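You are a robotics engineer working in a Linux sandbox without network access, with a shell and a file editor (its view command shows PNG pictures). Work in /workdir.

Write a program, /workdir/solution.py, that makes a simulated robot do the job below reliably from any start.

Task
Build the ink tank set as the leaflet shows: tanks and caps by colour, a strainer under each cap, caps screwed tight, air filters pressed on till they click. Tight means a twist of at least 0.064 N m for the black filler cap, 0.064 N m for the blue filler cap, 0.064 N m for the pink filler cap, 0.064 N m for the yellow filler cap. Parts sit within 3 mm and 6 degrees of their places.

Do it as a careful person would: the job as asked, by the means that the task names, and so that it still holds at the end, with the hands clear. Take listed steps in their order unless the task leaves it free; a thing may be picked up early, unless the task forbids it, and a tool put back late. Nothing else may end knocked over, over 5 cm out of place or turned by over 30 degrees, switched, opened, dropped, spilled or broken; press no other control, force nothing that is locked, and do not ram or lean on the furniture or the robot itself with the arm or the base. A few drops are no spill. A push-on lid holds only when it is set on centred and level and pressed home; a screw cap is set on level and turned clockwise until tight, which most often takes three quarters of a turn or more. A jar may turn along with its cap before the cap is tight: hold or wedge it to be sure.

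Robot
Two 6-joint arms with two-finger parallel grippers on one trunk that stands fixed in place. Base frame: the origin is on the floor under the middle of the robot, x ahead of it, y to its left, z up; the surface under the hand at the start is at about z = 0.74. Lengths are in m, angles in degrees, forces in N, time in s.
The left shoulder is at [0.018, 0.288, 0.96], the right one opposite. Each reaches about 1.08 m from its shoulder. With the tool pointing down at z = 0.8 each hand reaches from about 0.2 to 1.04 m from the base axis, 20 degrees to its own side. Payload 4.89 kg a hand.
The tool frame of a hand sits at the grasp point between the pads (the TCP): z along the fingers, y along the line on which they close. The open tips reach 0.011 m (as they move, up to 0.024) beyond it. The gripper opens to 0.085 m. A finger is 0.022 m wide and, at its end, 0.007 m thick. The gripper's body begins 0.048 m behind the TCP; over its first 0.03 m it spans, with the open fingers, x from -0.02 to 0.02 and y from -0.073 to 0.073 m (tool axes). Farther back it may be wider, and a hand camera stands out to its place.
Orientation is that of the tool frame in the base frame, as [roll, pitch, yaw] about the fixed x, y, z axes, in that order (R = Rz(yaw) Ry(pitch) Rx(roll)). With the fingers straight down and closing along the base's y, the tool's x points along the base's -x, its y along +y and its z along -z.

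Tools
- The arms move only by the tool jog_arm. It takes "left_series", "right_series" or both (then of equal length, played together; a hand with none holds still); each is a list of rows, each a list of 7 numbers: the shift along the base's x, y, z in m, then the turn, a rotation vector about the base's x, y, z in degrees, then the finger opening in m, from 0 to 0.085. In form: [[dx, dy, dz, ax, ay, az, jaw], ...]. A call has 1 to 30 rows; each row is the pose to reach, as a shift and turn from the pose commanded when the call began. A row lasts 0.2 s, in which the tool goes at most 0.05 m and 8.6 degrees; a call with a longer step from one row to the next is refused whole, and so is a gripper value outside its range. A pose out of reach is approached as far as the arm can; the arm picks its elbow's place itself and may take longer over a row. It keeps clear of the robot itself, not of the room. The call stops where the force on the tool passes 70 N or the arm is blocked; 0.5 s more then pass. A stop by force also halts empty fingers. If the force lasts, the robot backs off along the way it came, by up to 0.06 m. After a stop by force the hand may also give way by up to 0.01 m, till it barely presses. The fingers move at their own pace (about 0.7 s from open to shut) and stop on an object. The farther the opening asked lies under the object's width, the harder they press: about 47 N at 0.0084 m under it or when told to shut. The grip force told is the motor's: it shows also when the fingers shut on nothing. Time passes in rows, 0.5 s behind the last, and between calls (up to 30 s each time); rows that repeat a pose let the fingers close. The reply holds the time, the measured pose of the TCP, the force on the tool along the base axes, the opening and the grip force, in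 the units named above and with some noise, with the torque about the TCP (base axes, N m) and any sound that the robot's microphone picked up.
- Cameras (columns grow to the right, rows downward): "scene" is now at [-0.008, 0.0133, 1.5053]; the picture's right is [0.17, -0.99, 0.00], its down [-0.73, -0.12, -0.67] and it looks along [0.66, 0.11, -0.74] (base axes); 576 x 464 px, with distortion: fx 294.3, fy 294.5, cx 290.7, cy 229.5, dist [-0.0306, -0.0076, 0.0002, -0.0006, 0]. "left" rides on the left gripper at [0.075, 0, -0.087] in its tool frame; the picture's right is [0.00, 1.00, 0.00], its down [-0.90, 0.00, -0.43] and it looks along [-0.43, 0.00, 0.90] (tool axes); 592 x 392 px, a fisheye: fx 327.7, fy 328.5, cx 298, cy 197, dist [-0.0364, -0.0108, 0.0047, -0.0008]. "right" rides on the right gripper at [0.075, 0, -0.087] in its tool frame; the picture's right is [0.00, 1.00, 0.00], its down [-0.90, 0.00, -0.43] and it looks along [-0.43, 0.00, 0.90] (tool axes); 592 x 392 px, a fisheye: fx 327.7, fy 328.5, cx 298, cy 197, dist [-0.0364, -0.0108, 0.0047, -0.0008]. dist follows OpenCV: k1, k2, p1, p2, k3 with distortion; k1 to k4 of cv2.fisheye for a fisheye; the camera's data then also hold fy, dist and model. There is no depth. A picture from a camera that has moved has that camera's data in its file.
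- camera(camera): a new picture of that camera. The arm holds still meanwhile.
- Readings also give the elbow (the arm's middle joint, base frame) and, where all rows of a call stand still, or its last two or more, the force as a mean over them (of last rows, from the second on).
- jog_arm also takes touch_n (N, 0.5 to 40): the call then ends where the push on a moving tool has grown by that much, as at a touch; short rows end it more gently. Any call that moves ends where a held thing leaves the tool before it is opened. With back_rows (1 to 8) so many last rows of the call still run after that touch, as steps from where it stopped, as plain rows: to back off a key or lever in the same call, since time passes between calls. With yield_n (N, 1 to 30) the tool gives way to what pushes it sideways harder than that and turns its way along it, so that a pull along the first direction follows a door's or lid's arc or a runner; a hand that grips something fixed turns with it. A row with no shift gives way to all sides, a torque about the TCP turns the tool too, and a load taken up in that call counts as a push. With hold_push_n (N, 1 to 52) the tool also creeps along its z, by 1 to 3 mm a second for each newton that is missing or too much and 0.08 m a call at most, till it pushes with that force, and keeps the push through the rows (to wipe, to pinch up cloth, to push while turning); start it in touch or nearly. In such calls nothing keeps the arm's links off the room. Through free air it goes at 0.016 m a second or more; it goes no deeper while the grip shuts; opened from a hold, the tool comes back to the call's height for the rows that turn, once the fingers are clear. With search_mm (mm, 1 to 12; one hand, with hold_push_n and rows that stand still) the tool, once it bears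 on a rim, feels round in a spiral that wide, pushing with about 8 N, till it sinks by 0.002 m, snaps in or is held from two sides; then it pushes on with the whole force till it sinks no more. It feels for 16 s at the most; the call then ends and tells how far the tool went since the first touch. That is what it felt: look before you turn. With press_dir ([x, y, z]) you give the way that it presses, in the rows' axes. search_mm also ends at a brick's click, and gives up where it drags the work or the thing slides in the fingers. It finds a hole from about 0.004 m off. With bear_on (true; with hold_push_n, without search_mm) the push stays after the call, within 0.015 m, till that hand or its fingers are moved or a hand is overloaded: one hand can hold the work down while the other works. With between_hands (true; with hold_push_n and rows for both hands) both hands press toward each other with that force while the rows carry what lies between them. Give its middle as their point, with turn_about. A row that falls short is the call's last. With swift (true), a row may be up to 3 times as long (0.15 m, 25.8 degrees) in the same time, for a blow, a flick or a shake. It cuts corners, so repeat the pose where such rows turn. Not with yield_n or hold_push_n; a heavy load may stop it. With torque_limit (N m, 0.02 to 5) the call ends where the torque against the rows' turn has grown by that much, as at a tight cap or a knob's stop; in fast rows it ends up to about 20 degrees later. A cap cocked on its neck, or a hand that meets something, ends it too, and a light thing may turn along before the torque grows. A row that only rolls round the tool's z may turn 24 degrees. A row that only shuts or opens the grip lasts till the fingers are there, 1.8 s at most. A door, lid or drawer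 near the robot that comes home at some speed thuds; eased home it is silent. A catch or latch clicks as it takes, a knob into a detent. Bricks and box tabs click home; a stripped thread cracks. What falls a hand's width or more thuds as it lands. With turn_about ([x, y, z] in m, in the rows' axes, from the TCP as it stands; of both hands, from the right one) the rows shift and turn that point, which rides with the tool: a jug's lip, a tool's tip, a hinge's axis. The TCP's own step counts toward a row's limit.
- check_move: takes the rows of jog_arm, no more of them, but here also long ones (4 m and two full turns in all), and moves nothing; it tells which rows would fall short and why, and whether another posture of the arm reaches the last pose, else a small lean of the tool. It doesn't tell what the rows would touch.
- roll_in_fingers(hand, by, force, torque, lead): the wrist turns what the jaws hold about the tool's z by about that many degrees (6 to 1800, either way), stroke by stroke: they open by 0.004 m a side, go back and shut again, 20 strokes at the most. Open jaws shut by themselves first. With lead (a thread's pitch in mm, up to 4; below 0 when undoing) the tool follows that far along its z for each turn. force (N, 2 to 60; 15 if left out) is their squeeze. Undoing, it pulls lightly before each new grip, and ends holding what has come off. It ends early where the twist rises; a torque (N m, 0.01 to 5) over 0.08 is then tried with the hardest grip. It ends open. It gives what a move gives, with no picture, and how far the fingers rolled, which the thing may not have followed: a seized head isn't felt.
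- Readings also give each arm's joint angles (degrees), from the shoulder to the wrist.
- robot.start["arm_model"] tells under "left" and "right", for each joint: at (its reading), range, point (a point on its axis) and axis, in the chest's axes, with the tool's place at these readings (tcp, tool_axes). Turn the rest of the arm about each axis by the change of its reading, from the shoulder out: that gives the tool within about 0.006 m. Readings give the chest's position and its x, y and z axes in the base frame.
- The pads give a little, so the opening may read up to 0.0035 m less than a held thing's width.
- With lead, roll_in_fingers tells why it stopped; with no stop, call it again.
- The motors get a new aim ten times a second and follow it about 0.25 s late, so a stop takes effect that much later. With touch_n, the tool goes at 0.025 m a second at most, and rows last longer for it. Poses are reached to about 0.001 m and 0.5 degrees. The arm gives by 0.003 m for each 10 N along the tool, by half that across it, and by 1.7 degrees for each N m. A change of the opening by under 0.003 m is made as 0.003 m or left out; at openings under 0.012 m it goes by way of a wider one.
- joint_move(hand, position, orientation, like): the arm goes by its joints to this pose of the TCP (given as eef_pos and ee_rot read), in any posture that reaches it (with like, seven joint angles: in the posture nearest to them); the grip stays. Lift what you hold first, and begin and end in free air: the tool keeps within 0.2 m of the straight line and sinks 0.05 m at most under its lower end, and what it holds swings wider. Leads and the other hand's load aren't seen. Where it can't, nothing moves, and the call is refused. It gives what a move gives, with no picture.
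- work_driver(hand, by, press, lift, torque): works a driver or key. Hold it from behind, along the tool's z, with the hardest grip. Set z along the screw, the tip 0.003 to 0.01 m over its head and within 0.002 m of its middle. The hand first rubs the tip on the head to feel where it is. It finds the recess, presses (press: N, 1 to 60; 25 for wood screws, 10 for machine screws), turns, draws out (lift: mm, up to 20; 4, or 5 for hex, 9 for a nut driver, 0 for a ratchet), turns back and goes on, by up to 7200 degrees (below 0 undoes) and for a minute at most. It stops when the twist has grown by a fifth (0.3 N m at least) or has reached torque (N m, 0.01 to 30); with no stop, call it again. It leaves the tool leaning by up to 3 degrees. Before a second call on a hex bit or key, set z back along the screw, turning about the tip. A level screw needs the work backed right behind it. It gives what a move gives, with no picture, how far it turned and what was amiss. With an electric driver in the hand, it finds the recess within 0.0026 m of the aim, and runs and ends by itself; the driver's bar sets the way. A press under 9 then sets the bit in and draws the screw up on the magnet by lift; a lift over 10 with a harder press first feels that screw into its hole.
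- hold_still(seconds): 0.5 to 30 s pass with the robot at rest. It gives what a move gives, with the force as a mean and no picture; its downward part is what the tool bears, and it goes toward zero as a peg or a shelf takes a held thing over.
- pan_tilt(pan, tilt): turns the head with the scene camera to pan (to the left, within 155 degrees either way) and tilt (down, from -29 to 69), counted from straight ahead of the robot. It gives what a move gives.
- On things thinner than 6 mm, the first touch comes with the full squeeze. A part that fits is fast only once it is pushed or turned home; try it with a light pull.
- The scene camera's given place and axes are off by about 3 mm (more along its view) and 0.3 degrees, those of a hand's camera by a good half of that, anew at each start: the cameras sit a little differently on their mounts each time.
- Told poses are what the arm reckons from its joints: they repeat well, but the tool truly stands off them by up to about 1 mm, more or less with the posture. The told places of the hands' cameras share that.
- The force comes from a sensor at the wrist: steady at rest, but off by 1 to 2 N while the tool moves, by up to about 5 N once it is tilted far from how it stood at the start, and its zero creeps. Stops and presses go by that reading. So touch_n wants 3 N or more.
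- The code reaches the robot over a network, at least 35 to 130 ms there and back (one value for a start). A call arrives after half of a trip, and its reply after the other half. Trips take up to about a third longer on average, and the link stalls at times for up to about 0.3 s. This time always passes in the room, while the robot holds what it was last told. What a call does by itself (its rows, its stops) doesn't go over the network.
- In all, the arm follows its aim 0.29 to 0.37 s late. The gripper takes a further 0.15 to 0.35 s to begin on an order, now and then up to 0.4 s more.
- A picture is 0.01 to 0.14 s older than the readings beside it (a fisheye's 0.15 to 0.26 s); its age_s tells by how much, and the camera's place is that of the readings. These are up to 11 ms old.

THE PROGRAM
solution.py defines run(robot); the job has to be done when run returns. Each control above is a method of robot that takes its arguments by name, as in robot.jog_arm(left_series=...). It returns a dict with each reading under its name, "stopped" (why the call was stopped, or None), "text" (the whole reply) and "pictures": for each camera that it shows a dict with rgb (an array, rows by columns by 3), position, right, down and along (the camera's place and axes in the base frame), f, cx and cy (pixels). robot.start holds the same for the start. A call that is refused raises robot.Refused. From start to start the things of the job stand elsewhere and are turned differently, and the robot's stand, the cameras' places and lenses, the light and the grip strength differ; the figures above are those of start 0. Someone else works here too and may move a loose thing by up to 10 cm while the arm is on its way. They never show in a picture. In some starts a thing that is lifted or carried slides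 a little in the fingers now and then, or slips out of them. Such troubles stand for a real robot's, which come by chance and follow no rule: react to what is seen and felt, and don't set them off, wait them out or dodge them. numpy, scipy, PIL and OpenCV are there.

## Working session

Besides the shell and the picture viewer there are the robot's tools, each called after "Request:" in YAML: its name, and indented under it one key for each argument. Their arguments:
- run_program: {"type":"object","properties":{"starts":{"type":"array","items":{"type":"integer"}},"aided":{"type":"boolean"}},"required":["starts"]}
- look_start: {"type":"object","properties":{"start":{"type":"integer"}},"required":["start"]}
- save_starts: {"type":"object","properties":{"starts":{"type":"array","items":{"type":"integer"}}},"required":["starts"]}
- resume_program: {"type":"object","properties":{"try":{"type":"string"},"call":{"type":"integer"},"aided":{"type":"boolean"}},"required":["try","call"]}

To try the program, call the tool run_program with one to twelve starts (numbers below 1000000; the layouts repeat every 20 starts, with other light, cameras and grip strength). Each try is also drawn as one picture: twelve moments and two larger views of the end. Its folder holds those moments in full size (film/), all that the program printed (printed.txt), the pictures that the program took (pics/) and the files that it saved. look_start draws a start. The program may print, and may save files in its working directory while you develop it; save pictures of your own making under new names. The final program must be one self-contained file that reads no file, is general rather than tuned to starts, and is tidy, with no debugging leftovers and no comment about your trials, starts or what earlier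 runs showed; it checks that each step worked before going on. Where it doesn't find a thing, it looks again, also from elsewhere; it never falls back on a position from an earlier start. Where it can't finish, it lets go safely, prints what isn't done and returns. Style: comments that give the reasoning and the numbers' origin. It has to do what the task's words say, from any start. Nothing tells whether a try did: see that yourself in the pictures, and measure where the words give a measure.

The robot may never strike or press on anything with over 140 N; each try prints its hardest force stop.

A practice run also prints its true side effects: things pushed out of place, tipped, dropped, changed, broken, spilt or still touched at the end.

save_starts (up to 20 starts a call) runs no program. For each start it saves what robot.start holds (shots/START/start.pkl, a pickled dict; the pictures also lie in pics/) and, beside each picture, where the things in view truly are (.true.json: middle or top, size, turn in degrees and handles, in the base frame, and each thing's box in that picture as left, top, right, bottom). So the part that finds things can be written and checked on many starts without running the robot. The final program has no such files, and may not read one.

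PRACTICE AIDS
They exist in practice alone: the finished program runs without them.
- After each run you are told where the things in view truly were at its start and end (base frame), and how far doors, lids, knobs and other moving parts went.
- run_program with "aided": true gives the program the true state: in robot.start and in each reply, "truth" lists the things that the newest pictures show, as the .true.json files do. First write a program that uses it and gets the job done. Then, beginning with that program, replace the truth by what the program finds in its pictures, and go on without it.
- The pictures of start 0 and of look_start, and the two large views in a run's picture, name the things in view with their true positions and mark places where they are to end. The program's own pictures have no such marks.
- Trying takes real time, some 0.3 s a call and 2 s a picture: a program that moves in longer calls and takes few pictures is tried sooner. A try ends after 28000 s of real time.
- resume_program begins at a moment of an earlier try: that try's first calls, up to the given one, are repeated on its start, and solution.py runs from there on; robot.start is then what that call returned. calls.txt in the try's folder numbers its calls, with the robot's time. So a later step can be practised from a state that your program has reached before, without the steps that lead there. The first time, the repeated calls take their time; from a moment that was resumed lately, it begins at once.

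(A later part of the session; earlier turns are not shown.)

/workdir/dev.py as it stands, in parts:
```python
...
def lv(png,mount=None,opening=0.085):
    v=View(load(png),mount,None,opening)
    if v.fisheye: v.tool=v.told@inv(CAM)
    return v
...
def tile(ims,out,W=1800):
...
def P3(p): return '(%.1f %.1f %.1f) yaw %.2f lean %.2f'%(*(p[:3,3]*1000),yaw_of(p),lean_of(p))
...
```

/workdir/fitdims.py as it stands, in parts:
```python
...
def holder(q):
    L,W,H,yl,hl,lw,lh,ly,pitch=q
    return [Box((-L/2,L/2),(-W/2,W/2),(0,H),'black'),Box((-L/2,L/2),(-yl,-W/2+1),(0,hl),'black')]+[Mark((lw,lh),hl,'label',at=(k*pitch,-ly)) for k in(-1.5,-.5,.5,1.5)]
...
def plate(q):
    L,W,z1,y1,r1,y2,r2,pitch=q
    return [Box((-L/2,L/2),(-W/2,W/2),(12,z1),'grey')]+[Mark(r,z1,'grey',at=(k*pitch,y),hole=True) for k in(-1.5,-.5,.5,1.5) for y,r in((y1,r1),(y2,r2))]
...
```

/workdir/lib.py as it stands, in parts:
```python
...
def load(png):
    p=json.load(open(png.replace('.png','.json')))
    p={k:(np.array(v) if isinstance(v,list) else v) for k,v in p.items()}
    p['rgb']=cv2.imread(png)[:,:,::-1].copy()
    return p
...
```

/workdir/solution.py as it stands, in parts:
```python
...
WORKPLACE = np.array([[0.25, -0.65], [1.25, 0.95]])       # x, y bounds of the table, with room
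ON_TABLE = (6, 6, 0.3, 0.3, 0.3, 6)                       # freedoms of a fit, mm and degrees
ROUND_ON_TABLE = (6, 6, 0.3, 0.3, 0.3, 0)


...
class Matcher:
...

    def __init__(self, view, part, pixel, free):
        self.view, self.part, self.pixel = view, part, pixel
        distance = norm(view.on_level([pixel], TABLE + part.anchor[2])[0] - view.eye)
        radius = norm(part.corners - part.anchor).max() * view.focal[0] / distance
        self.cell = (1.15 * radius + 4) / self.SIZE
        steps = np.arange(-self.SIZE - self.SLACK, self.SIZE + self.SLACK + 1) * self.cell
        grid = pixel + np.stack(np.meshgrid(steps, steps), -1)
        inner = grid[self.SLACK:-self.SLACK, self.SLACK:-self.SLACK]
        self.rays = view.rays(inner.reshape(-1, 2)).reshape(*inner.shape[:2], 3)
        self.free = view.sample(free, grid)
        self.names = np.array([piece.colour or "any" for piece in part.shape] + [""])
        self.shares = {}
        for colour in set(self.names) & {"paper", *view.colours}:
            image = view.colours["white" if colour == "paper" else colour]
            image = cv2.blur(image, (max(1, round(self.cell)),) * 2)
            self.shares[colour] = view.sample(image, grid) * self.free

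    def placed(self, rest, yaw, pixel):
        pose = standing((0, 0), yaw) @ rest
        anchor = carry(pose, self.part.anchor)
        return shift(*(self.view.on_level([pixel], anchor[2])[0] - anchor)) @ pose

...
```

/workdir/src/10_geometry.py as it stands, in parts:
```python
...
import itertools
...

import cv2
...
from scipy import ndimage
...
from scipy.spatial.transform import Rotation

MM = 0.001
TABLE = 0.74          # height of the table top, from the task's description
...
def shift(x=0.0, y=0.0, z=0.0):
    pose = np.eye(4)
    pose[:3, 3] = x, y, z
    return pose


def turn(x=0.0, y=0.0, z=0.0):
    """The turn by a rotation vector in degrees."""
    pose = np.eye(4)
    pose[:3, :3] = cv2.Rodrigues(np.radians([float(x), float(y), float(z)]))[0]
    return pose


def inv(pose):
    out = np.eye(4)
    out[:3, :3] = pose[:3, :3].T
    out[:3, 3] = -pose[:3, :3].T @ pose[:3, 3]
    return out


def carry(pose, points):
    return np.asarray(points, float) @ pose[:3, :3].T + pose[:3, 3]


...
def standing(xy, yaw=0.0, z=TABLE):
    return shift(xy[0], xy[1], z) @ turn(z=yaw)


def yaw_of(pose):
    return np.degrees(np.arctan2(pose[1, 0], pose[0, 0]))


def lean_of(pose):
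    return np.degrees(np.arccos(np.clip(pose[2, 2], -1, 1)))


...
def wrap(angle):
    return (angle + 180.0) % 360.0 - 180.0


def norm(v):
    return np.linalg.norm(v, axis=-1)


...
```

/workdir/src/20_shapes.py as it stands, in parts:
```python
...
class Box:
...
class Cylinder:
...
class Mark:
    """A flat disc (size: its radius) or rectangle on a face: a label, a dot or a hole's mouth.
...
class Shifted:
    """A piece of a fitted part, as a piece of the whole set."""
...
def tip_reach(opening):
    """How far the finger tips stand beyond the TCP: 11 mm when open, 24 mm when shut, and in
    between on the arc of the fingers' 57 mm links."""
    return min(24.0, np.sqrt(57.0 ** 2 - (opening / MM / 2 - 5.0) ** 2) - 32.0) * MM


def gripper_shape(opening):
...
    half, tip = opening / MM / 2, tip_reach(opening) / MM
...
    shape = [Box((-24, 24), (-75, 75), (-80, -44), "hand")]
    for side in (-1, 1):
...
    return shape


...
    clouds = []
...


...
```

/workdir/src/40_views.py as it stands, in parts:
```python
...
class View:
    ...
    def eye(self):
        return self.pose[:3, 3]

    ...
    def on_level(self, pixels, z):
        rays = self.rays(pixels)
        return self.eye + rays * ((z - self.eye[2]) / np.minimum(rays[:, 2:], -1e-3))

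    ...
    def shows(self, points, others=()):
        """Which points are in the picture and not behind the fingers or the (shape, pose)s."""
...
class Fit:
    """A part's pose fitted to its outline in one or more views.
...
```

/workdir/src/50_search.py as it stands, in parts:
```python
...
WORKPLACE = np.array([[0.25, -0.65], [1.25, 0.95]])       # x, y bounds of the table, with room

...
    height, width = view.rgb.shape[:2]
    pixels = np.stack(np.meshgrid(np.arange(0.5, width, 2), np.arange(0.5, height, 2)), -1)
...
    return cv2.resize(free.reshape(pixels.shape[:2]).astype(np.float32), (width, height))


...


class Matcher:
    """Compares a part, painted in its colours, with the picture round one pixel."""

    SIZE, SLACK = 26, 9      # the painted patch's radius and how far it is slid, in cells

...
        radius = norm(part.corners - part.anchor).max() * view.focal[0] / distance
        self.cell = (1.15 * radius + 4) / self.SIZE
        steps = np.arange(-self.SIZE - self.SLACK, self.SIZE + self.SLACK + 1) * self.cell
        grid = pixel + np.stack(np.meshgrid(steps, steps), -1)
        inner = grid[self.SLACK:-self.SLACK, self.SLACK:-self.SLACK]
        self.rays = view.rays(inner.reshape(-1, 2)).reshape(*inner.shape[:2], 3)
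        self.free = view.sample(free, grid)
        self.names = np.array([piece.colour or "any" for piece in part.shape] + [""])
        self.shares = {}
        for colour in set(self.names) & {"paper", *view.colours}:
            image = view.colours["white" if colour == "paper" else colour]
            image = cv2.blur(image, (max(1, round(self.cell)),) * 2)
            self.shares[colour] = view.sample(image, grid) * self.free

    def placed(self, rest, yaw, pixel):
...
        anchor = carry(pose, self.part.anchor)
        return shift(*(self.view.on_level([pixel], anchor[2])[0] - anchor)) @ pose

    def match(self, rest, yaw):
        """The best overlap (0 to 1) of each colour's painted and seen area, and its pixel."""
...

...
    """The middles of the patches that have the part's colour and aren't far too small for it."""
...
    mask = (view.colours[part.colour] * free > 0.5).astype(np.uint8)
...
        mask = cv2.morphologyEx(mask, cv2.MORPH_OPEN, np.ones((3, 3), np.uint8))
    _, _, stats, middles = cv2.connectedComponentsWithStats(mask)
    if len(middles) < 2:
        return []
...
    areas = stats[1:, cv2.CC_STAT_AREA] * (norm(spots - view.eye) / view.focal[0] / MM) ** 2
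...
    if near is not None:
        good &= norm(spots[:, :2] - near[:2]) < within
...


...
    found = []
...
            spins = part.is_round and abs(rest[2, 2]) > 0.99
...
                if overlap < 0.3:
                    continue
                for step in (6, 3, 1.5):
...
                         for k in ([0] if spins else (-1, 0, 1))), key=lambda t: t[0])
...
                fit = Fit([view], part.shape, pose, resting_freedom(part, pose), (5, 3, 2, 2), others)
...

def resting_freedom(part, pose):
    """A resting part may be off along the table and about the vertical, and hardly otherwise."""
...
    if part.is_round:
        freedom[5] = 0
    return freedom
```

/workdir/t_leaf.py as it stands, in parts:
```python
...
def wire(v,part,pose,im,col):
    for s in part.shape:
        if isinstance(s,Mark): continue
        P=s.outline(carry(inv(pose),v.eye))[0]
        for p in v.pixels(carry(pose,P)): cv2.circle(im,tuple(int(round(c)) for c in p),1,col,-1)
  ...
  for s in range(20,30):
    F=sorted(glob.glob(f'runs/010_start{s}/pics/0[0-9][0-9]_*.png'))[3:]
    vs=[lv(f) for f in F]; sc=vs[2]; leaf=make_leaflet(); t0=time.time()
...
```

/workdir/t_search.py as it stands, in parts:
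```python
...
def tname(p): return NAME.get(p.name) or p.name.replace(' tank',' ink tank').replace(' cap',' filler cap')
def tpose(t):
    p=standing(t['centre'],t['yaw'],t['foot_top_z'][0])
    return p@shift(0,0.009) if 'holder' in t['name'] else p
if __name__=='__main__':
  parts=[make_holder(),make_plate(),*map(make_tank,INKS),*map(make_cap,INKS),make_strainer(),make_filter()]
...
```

View /workdir/v/m.png

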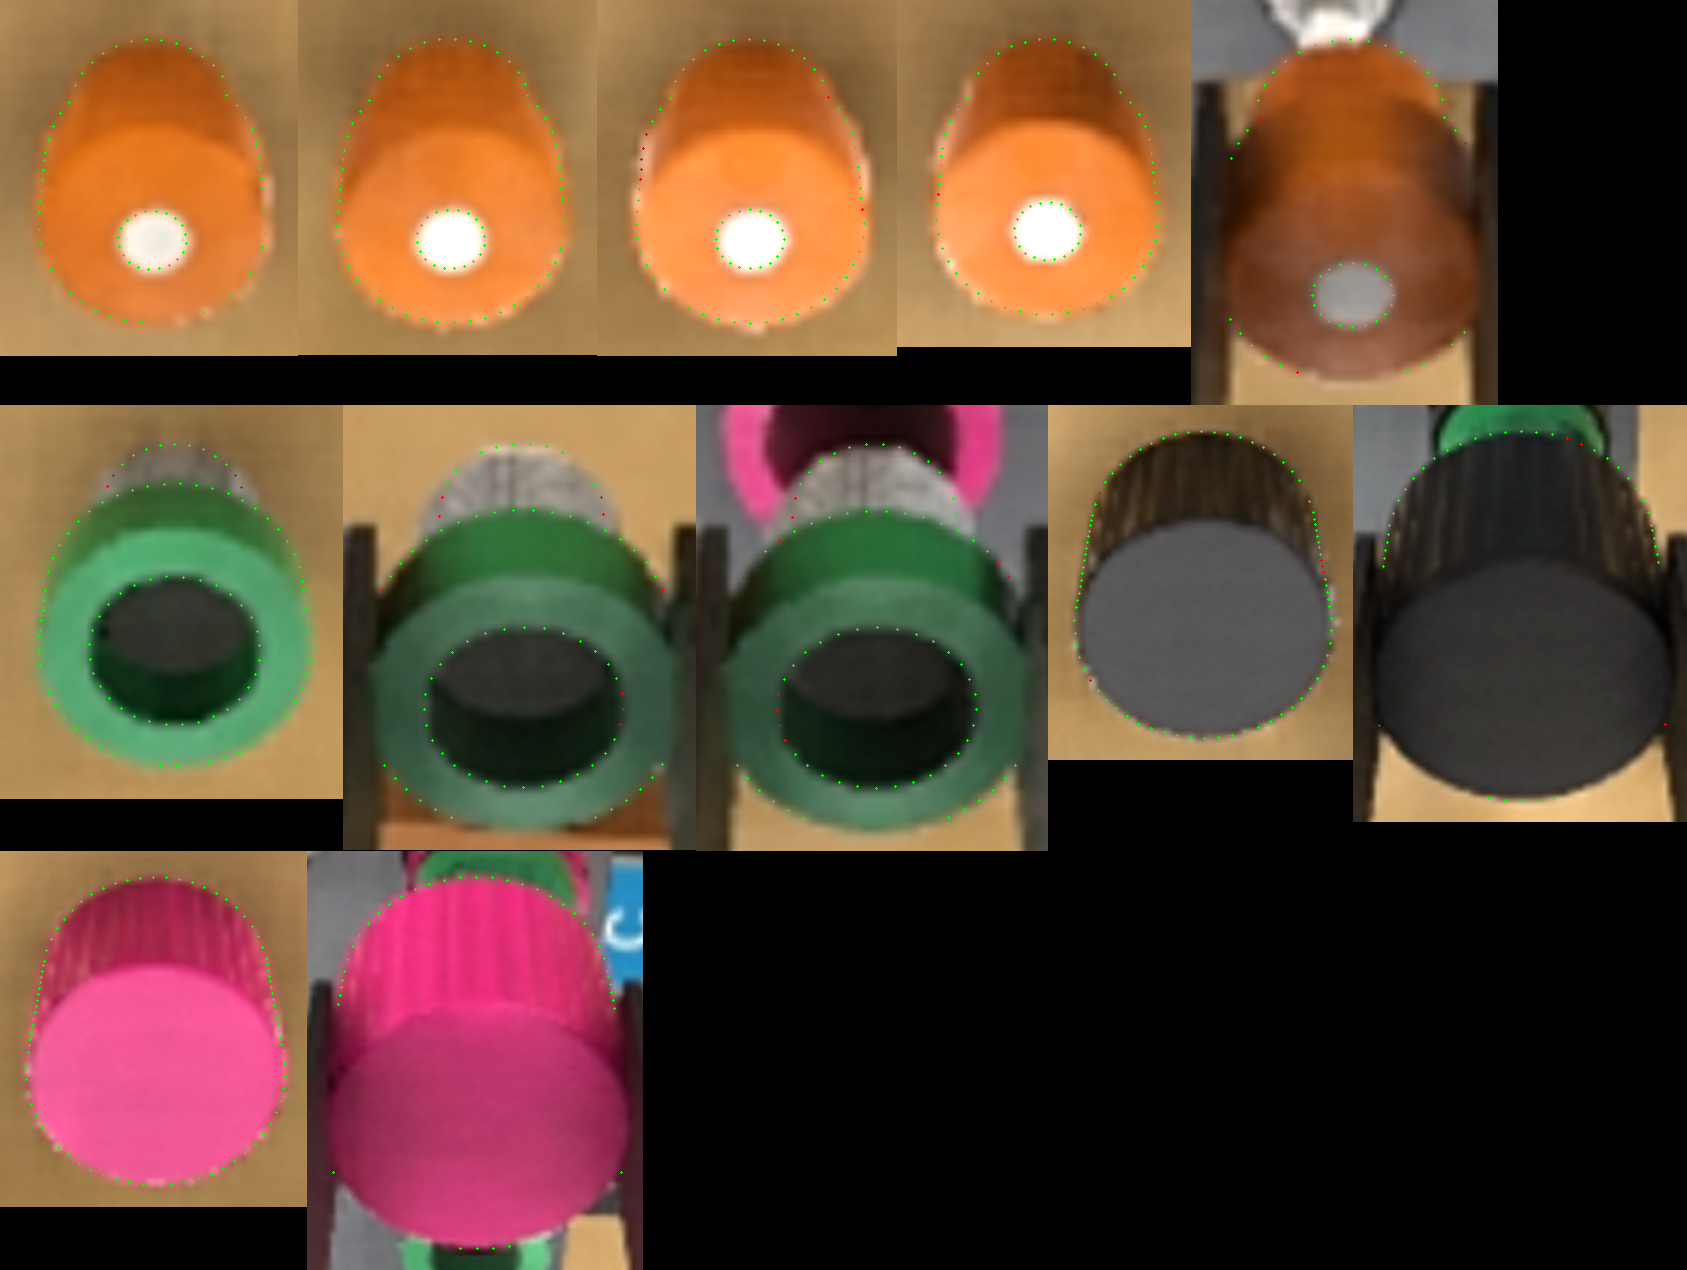

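```bash
cd /workdir && python3 - <<'E'
s=open('src/20_shapes.py').read()
a=s.index('def gripper_shape')
s=s[:a]+'''def gripper_shape(opening):
    """Body, pads and links in the tool frame, 1.5 mm or more oversized."""
    half, tip = opening / MM / 2, tip_reach(opening) / MM
    inner = max(half - 12, min(half, 15))
    shape = [Box((-24, 24), (-75, 75), (-80, -44), "hand")]
    for side in (-1, 1):
        shape += [Box((-12.5, 12.5), (side * (half - 0.5), side * (half + 12)),
                      (tip - 40, tip + 1.5), "hand"),
                  Box((-16, 16), (side * (half + 3), side * (half + 26)), (-46, tip - 32), "hand"),
                  Box((-19, 19), (side * inner, side * min(half + 42, 75)), (-46, tip - 42), "hand")]
    return shape


def surface_points(boxes, spacing):
    clouds = []
    for box in boxes:
        axes = [np.linspace(low, high, int((high - low) / spacing) + 2) for low, high in box.ends.T]
        grid = np.stack(np.meshgrid(*axes), -1).reshape(-1, 3)
        clouds.append(grid[box.gap(grid) > -0.01 * MM])
    return np.concatenate(clouds)


@functools.lru_cache
def hand_points(opening):
    """Points all over the gripper, its camera and its flange, to test for room."""
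    behind = [Box((20, 100), (-25, 25), (-125, -72), "hand"),
              Box((-40, 40), (-40, 40), (-190, -80), "hand")]
    return np.concatenate([surface_points(gripper_shape(opening), 7 * MM),
                           surface_points(behind, 14 * MM)])
'''
open('src/20_shapes.py','w').write(s)
s=open('src/10_geometry.py').read()
s=s.replace('import itertools\n','import functools\nimport itertools\nfrom collections import namedtuple\n')
s=s.replace('from scipy.spatial.transform','from scipy.spatial import Delaunay\nfrom scipy.spatial.transform')
open('src/10_geometry.py','w').write(s)
E
cat > src/30_parts.py <<'E'


# ---------------------------------------------------------------- the parts
# Sizes are in mm, measured in close pictures. Each frame has its origin under the part's middle,
# z up, and -y toward the front of the finished set (the holder's label ledge).

INKS = ("black", "blue", "pink", "yellow")      # the leaflet's order, K C M Y
BAYS = (-78, -26, 26, 78)                       # x of the bays' middles
BAY_FLOOR, RIM = 8, 28                          # heights in the holder
SHOULDER, NECK_TOP, PIN_TOP = 70, 92, 83        # heights on a tank
NECK_Y, PIN_Y = -11, 18
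PLATE_THICK = 5
COLLAR, STRAINER_TOP = 17, 25                   # a strainer hangs by its collar
CAP_TOP, FILTER_TOP = 24.6, 20
PLATE_TOP = BAY_FLOOR + SHOULDER + PLATE_THICK

# How each kind is handled, in mm.
#   grip, bite: the height on the part that the pads hold, and how far the tips go past it
#   widths:     what the jaws may meet on a round part
#   squeeze:    how far under the width the jaws are told to go (4 gives 18 N, 6.5 gives 27 N)
#   seat:       y and z of its place in the holder
#   rest:       how far above that place the fingers leave it, to be screwed or pressed home
#   entry:      how far above `rest` it lands if it misses its hole
#   play:       the step between tries at that hole, a little less than the hole's free width
Way = namedtuple("Way", "grip bite widths squeeze seat rest entry play")
WAYS = {
    "tank": Way(60, 11, (), 6, (0, BAY_FLOOR), 0, RIM - BAY_FLOOR, 1.8),
    "plate": Way(2.5, 5.5, (), 6, (0, BAY_FLOOR + SHOULDER), 3, NECK_TOP - SHOULDER - 3, 1.4),
    "strainer": Way(21.5, 3, (20.2, 12.8), 4, (NECK_Y, BAY_FLOOR + NECK_TOP - COLLAR), 0, COLLAR, 1.6),
    "cap": Way(17, 6, (28.8,), 6.5, (NECK_Y, 86), 6, 16.2, 1.3),
    "filter": Way(13.5, 6, (17.2, 13.7), 7, (PIN_Y, 84), 1.3, 5.7, 1.1),
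}


class Part:
    """A thing on the table. `colour` is the one to look for first, `anchor` the middle of that
    colour, and `rests` the ways in which it can lie (the usual one first). `pose` is where it is,
    if that is known, and `seat` its place in the holder's frame once it is fitted."""

    def __init__(self, kind, name, shape, colour, anchor, rests, is_round=False):
        self.kind, self.name, self.shape, self.colour = kind, name, shape, colour
        self.anchor, self.rests, self.is_round = np.array(anchor) * MM, rests, is_round
        self.corners = np.concatenate([piece.corners for piece in shape])
        self.radius = norm(self.corners).max()
        self.way = WAYS.get(kind)
        self.pose = self.seat = None

    @property
    def upright(self):
        return lean_of(self.pose) < 20

    def gap(self, points):
        local = carry(inv(self.pose), points)
        distance = norm(local).min() - self.radius
        return distance if distance > 0.08 else min(piece.gap(local).min() for piece in self.shape)


def lying(height, *rotation):
    return shift(z=height * MM) @ turn(*rotation)


def make_holder():
    shape = [Box((-104.5, 104.5), (-34.4, 34.4), (0, RIM), "black"),
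             Box((-104.5, 104.5), (-52.4, -34), (0, 6), "black")]
    shape += [Mark((32.5, 15.7), (x, -43.5, 6), ink, "label") for x, ink in zip(BAYS, INKS)]
    return Part("holder", "holder", shape, "black", (0, 0, 20), [np.eye(4)])


def make_tank(ink):
    shape = [Box((-17.9, 17.9), (-27.9, 27.9), (3, SHOULDER), "white"),
             Box((-15, 15), (-25, 25), (0, 3), None),
             Cylinder(11, (SHOULDER, NECK_TOP), ink, at=(0, NECK_Y)),
             Cylinder(4.8, (SHOULDER, 76), None, at=(0, PIN_Y)),
             Cylinder(2.3, (76, PIN_TOP), None, at=(0, PIN_Y)),
             Mark(7.8, (0, NECK_Y, NECK_TOP), None, None if ink == "black" else ink, hole=True),
             Mark((30, 45), (0, -27.9, 45.5), None, facing=(90, 0, 0)),
             Mark((35.8, 10), (0, 27.9, 61), ink, facing=(-90, 0, 0))]
    shape += [Mark((10, 53.8), (side * 17.9, 1, 61), ink, facing=(0, side * 90, 0))
              for side in (-1, 1)]
    rests = [np.eye(4), lying(18, 0, 90, 0), lying(18, 0, -90, 0),
             lying(28, 90, 0, 0), lying(28, -90, 0, 0)]
    return Part("tank", ink + " tank", shape, ink, (0, NECK_Y, 84), rests)


def make_plate():
    shape = [Box((-102, 102), (-27.5, 27.5), (0, PLATE_THICK), "grey")]
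    for x, (y, radius) in itertools.product(BAYS, ((NECK_Y, 12), (PIN_Y, 5.8))):
        shape.append(Mark(radius, (x, y, PLATE_THICK), "hole", "grey", hole=True))
    return Part("plate", "cover plate", shape, "grey", (0, 0, 2.5), [lying(12), np.eye(4)])


def make_strainer():
    shape = [Cylinder(10.2, (COLLAR, STRAINER_TOP), "green"), Cylinder(6.4, (0, COLLAR), "mesh"),
             Mark(6.5, (0, 0, STRAINER_TOP), None, "green", hole=True)]
    rests = [np.eye(4), lying(STRAINER_TOP, 180, 0, 0), lying(6.3, 0, 78, 0)]
    return Part("strainer", "strainer", shape, "green", (0, 0, 22), rests, True)


def make_cap(ink):
    shape = [Cylinder(14.6, (0, CAP_TOP), ink), Mark(12, (0, 0, 0), None, facing=(180, 0, 0))]
    rests = [np.eye(4), lying(CAP_TOP, 180, 0, 0), lying(14.5, 0, 90, 0)]
    return Part("cap", ink + " cap", shape, ink, (0, 0, 13), rests, True)


def make_filter():
    shape = [Cylinder(8.6, (9, 19.1), "orange"), Cylinder(6.85, (0, 9), "orange"),
             Mark(2.55, (0, 0, 20.9), None, "white"), Mark(4, (0, 0, 0), None, facing=(180, 0, 0))]
    rests = [np.eye(4), lying(FILTER_TOP, 180, 0, 0), lying(8.6, 0, 90, 0)]
    return Part("filter", "air filter", shape, "orange", (0, 0, 11), rests, True)


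def make_rack():
    shape = [Box((-100, 100), (-18, 18), (0, 17), "brown")]
    shape += [Mark(8, (x, 0, 17), None) for x in BAYS]
    return Part("rack", "strainer rack", shape, "brown", (0, 0, 12), [np.eye(4)])


def make_stand():
    """The two rails on which the plate lies at first, and the low battens between them."""
    shape = [Box((x - 6, x + 6), (-40, 40), (0, 12), "brown") for x in (-64, 64)]
    shape += [Box((-64, 64), (y - 5, y + 5), (0, 4), "brown") for y in (-29, 29)]
    return Part("stand", "plate stand", shape, "brown", (0, 0, 4), [np.eye(4)])


def make_leaflet():
    """An A3 sheet on a card that leans back by 30 degrees."""
    shape = [Box((-210, 210), (0, 4), (0, 307), "paper")]
    return Part("leaflet", "leaflet", shape, "white", (0, 0, 150), [turn(x=-30)])
E
python3 - <<'E'
s=open('/workdir/src/50_search.py').read()
a=s.index('def free_pixels'); b=s.index('class Matcher')
s=s[:a]+'''def free_pixels(view, others, level):
    """The share of each pixel that sees down to that level, past the fingers and known things."""
    height, width = view.rgb.shape[:2]
    pixels = np.stack(np.meshgrid(np.arange(0.5, width, 2), np.arange(0.5, height, 2)), -1)
    spots = view.on_level(pixels.reshape(-1, 2), level)
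    free = view.shows(spots, others) & in_workplace(spots, 0.2)
    return cv2.resize(free.reshape(pixels.shape[:2]).astype(np.float32), (width, height))


def in_workplace(spots, margin=0.0):
    return ((spots[:, :2] > WORKPLACE[0] - margin) & (spots[:, :2] < WORKPLACE[1] + margin)).all(1)


'''+s[b:]
s=s.replace('''    def __init__(self, view, part, pixel, free):
        self.view, self.part, self.pixel = view, part, pixel
        distance = norm(view.on_level([pixel], TABLE + part.anchor[2])[0] - view.eye)''','''    def __init__(self, view, part, pixel, free, floor):
        self.view, self.part, self.pixel, self.floor = view, part, pixel, floor
        distance = norm(view.on_level([pixel], floor + part.anchor[2])[0] - view.eye)''')
s=s.replace("pose = standing((0, 0), yaw) @ rest","pose = standing((0, 0), yaw, self.floor) @ rest")
a=s.index('def colour_patches'); b=s.index('def resting_freedom')
s=s[:a]+'''def colour_patches(view, part, free, floor, near, within):
    """The middles of the patches that have the part's colour and aren't far too small for it."""
    least = {"holder": 2500, "plate": 2000, "rack": 1000, "leaflet": 10000}.get(part.kind, 60)  # mm2
    mask = (view.colours[part.colour] * free > 0.5).astype(np.uint8)
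    if least > 100:
        mask = cv2.morphologyEx(mask, cv2.MORPH_OPEN, np.ones((3, 3), np.uint8))
    _, _, stats, middles = cv2.connectedComponentsWithStats(mask)
    if len(middles) < 2:
        return []
    spots = view.on_level(middles[1:], floor + part.anchor[2])
    areas = stats[1:, cv2.CC_STAT_AREA] * (norm(spots - view.eye) / view.focal[0] / MM) ** 2
    good = (areas > least) & in_workplace(spots)
    if near is not None:
        good &= norm(spots[:, :2] - near[:2]) < within
    return middles[1:][good][np.argsort(-areas[good])][:12]


def search(view, part, others, rests, floor=TABLE, near=None, within=0.2):
    """Where the part may be in the view: a list of (quality, pose). The quality is the overlap
    of the colours times the share of the outline that was found."""
    # A strainer's head may stand over the rack, which must not mask it.
    free = free_pixels(view, others, floor + (COLLAR + 1 if part.kind == "strainer" else 1) * MM)
    found = []
    for pixel in colour_patches(view, part, free, floor, near, within):
        matcher = Matcher(view, part, pixel, free, floor)
        for rest in rests:
            spins = part.is_round and abs(rest[2, 2]) > 0.99
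            trials = sorted(((*matcher.match(rest, yaw), yaw)
                             for yaw in ([0] if spins else range(0, 360, 15))), key=lambda t: -t[0])
            # Much looks alike from both ends: the outline has to decide between them.
            turned = [t for t in trials if abs(wrap(t[2] - trials[0][2])) > 150]
            for overlap, spot, yaw in trials[:1] + turned[:part.kind not in ("tank", "rack")]:
                if overlap < 0.3:
                    continue
                for step in (6, 3, 1.5):
                    closer = Matcher(view, part, spot, free, floor)
                    overlap, spot, yaw = max(
                        ((*closer.match(rest, yaw + k * step), yaw + k * step)
                         for k in ([0] if spins else (-1, 0, 1))), key=lambda t: t[0])
                pose = closer.placed(rest, yaw, spot)
                fit = Fit([view], part.shape, pose, resting_freedom(part, pose), (5, 3, 2, 2), others)
                found.append((float(overlap) * fit.score, fit.pose))
    return found


def resting_freedom(part, pose):
    """A resting part may be off along the table and about the vertical, and hardly otherwise."""
    vertical = np.abs(pose[2, :3]) > 0.8
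    freedom = np.r_[np.where(vertical, 0.3, 6.0), np.where(vertical, 6.0, 0.3)]
    if part.is_round:
        freedom[5] = 0
    return freedom
'''
s=s.replace('''ON_TABLE = (6, 6, 0.3, 0.3, 0.3, 6)                       # freedoms of a fit, mm and degrees
ROUND_ON_TABLE = (6, 6, 0.3, 0.3, 0.3, 0)
''','')
open('/workdir/src/50_search.py','w').write(s)
E
cat > src/55_bench.py <<'E'


# ---------------------------------------------------------------- what is known of the table

class Bench:
    """All the things on the table, with their poses as far as they are known."""

    def __init__(self):
        self.leaflet, self.rack, self.stand = make_leaflet(), make_rack(), make_stand()
        self.holder, self.plate = make_holder(), make_plate()
        self.tanks = [make_tank(ink) for ink in INKS]
        self.caps = [make_cap(ink) for ink in INKS]
        self.strainers = [make_strainer() for _ in INKS]
        self.filters = [make_filter() for _ in INKS]
        # Each group is masked before the next is sought: the leaflet shows parts, necks look like
        # caps, and any tank has black print.
        self.groups = [[self.leaflet], [self.holder], [self.plate],
                       *([tank] for tank in self.tanks[::-1]), [self.rack],
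                       *([cap] for cap in self.caps[::-1]), self.strainers, self.filters]
        self.parts = [part for group in self.groups for part in group] + [self.stand]

    def known(self, *but):
        return [part for part in self.parts if part.pose is not None and part not in but]

    def others(self, *but):
        return [(part.shape, part.pose) for part in self.known(*but)]

    def missing(self):
        return [part for part in self.parts if part.pose is None and part is not self.stand]

    def fitted(self):
        return [part for part in self.parts if part.seat is not None]

    def gap(self, points, *but):
        """The room between the points and the things. The leaflet is known less well, by 15 mm."""
        return min(part.gap(points) - (15 * MM if part is self.leaflet else 0)
                   for part in self.known(*but))

    def whole_set(self):
        """The holder with all that is fitted, as one part."""
        shape = self.holder.shape + [Shifted(piece, part.seat[:3, 3])
                                     for part in self.fitted() for piece in part.shape]
        if self.plate.seat is None:
            return Part("holder", "holder", shape, "black", (0, 0, 20), [np.eye(4)])
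        return Part("holder", "holder", shape, "grey", (0, 0, PLATE_TOP), [np.eye(4)])

    def put(self, part, pose):
        """Note a pose; fitted parts go with the holder."""
        if part is self.holder and pose is not None:
            pose = standing(pose[:2, 3], yaw_of(pose))
        part.pose = pose
        if part is self.holder:
            for fitted in self.fitted():
                fitted.pose = None if pose is None else pose @ fitted.seat

    def confirm(self, part, view):
        """Whether the view shows the part within a few mm of its pose, which is then corrected."""
        shape, own = part.shape, [part]
        if part is self.holder:
            shape, own = self.whole_set().shape, [part, *self.fitted()]
        fit = Fit([view], shape, part.pose, resting_freedom(part, part.pose), others=self.others(*own))
        if fit.count < 20 or fit.score < (0.4 if part is self.holder else 0.55):
            return False
        self.put(part, fit.pose)
        return True

    def locate(self, views, fallen=False, near=None, within=0.2):
        """Seek the missing things in the views; with `fallen`, however they may lie."""
        for group in self.groups:
            wanted = [part for part in group if part.pose is None and part.seat is None]
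            if not wanted:
                continue
            part = self.whole_set() if wanted[0] is self.holder else wanted[0]
            rests = part.rests if fallen or part is self.plate else part.rests[:1]
            floors = [TABLE]
            if fallen and part.is_round and self.plate.seat is not None:
                floors.append(TABLE + PLATE_TOP * MM)
            usable = [view for view in views if view.fisheye or part is self.leaflet]
            others = self.others()
            sightings = [[found for floor in floors
                          for found in search(view, part, others, rests, floor, near, within)]
                         for view in usable]
            for pose in self.believed(part, usable, sightings):
                if wanted and self.has_room(part, pose):
                    self.put(wanted.pop(0), pose)
            if part is self.plate and part.pose is not None and self.stand.pose is None \
                    and part.pose[2, 3] > TABLE + 6 * MM:
                self.stand.pose = standing(part.pose[:2, 3], yaw_of(part.pose))

    def believed(self, part, views, sightings):
        """The sighted poses, those first that the views agree on best. A view that has a pose in
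        full sight and doesn't show the part there counts against it."""
        others, ranked = self.others(), []
        for quality, pose in itertools.chain(*sightings):
            votes, weights = [], []
            for view, seen in zip(views, sightings):
                vote = max([q for q, other in seen if alike(part, pose, other)], default=0.0)
                clear = view.shows(carry(pose, part.corners), others).mean() > 0.9
                votes.append(vote)
                weights.append((vote > 0 or clear) / norm(view.eye - pose[:3, 3]) ** 2)
            support = np.average(votes, weights=weights) if quality > 0 else 0.0
            if quality > 0.25 and support > 0.17:
                ranked.append((support + 0.2 * quality, pose))
        return [pose for _, pose in sorted(ranked, key=lambda r: -r[0])]

    def has_room(self, part, pose):
        """Whether the part could be there: not in another thing, and if raised, on the plate."""
        middle = carry(pose, [part.corners.mean(0)])
        if part.is_round and middle[0, 2] > TABLE + PLATE_TOP * MM \
                and self.plate.gap(middle) > 0.02:
            return False
        return all(other.gap(middle) > 4 * MM for other in self.known(self.rack, self.stand))


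def alike(part, a, b):
    """Whether two sightings from different places can be of the same thing lying the same way."""
    reach, axis = 0.012 + 0.06 * part.radius, 2 if part.is_round or part.kind == "leaflet" else 0
    cosine = a[:3, axis] @ b[:3, axis]
    return (norm(a[:3, 3] - b[:3, 3]) < reach and abs(a[2, 3] - b[2, 3]) < 6 * MM
            and (abs(cosine) if part.kind == "rack" else cosine) > 0.9)
E
cat > t_loc.py <<'E'
from dev import *
from t_search import tname,tpose
import time,sys
def report(b,T):
    out=[]
    for p in b.parts:
        tt=[tpose(t) for t in T if t['name']==tname(p)]
        if p.pose is None: out.append(p.name+' MISSING'); continue
        if not tt: continue
        t=min(tt,key=lambda t:norm(t[:3,3]-p.pose[:3,3])); e=norm(t[:3,3]-p.pose[:3,3])*1000; ey=0 if p.is_round else wrap(yaw_of(t)-yaw_of(p.pose))
        if (e>5 or abs(ey)>4) and not(p.kind=='filter' and e>20): out.append(f'{p.name} off {e:.1f} {ey:.1f} {P3(p.pose)}')
    for t in T:
        if not any(p.pose is not None and norm(p.pose[:2,3]-tpose(t)[:2,3])<0.008 for p in b.parts): out.append('unseen '+t['name']+str(t['centre']))
    return out
if __name__=='__main__':
  from t_leaf import wire
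  ims=[]
  for s in map(int,sys.argv[1:]):
    T=json.load(open(f'shots/{s%20}/pics/000_scene.true.json'))['things']
    F=sorted(glob.glob(f'runs/010_start{s}/pics/0[0-9][0-9]_*.png'))[3:]
    vs=[lv(f) for f in F]; b=Bench(); t0=time.time(); b.locate([vs[i] for i in(2,4,5,6)]); m=[p.name for p in b.missing()]
    if m: b.locate(vs)
    print(s,'%.1fs'%(time.time()-t0),m,report(b,T),P3(b.leaflet.pose) if b.leaflet.pose is not None else 0,flush=True)
    v=vs[4]; im=v.rgb.clip(0,255).astype(np.uint8)[:,:,::-1].copy()
    for p in b.known(): wire(v,p,p.pose,im,(0,0,255))
    ims.append(im)
  tile(ims,'v/m%s.png'%sys.argv[1],1800)
E
export OMP_NUM_THREADS=1 OPENBLAS_NUM_THREADS=1; (python3 t_loc.py 20 21 22 23 24 > /tmp/a.txt 2>&1 &  python3 t_loc.py 25 26 27 28 29 > /tmp/b.txt 2>&1; wait); cat /tmp/a.txt /tmp/b.txt
```

```text
20 21.5s [] [] (922.3 101.0 740.2) yaw -97.16 lean 30.01
21 21.4s ['black cap'] ['yellow tank off 6.0 17.0 (390.8 281.8 740.0) yaw 33.00 lean 0.03'] (768.8 172.2 740.9) yaw -72.82 lean 29.97
22 19.7s ['pink tank'] ['yellow tank off 5.0 0.1 (550.3 426.3 740.0) yaw 40.86 lean 0.12', 'blue tank off 9.1 -33.7 (461.1 372.0 740.0) yaw 38.69 lean 0.03', 'unseen blue ink tank[0.47, 0.37, 0.786]'] (809.2 168.5 740.5) yaw -91.25 lean 29.97
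23 20.6s [] ['blue cap off 5.2 0.0 (619.0 -137.6 740.0) yaw 0.00 lean 0.01', 'air filter off 5.1 0.0 (678.1 -48.8 740.0) yaw -0.00 lean 0.01', 'air filter off 5.7 0.0 (684.6 -209.1 740.0) yaw -0.00 lean 0.00'] (942.2 13.1 741.3) yaw -80.51 lean 29.93
24 20.6s [] ['cover plate off 12.3 0.1 (711.8 430.8 740.0) yaw -101.08 lean 0.13', 'pink tank off 8.8 -0.0 (814.2 540.1 740.0) yaw 162.03 lean 0.08', 'strainer off 5.8 0.0 (911.3 -23.7 740.0) yaw 0.00 lean 0.01', 'plate stand MISSING', 'unseen pink ink tank[0.818, 0.548, 0.786]'] (884.3 256.0 740.4) yaw -94.90 lean 30.03
25 23.4s ['strainer rack'] ['cover plate off 12.4 -0.3 (875.4 385.4 740.0) yaw -64.68 lean 0.01', 'plate stand MISSING'] (935.4 12.5 739.8) yaw -83.51 lean 29.98
26 20.1s [] [] (895.4 -30.4 739.4) yaw -72.82 lean 30.03
27 19.3s [] [] (844.4 209.6 740.1) yaw -94.41 lean 29.98
28 23.4s ['blue tank'] [] (961.6 204.9 739.5) yaw -92.36 lean 30.03
29 21.6s ['strainer rack'] [] (885.7 66.6 739.6) yaw -86.57 lean 30.00
```

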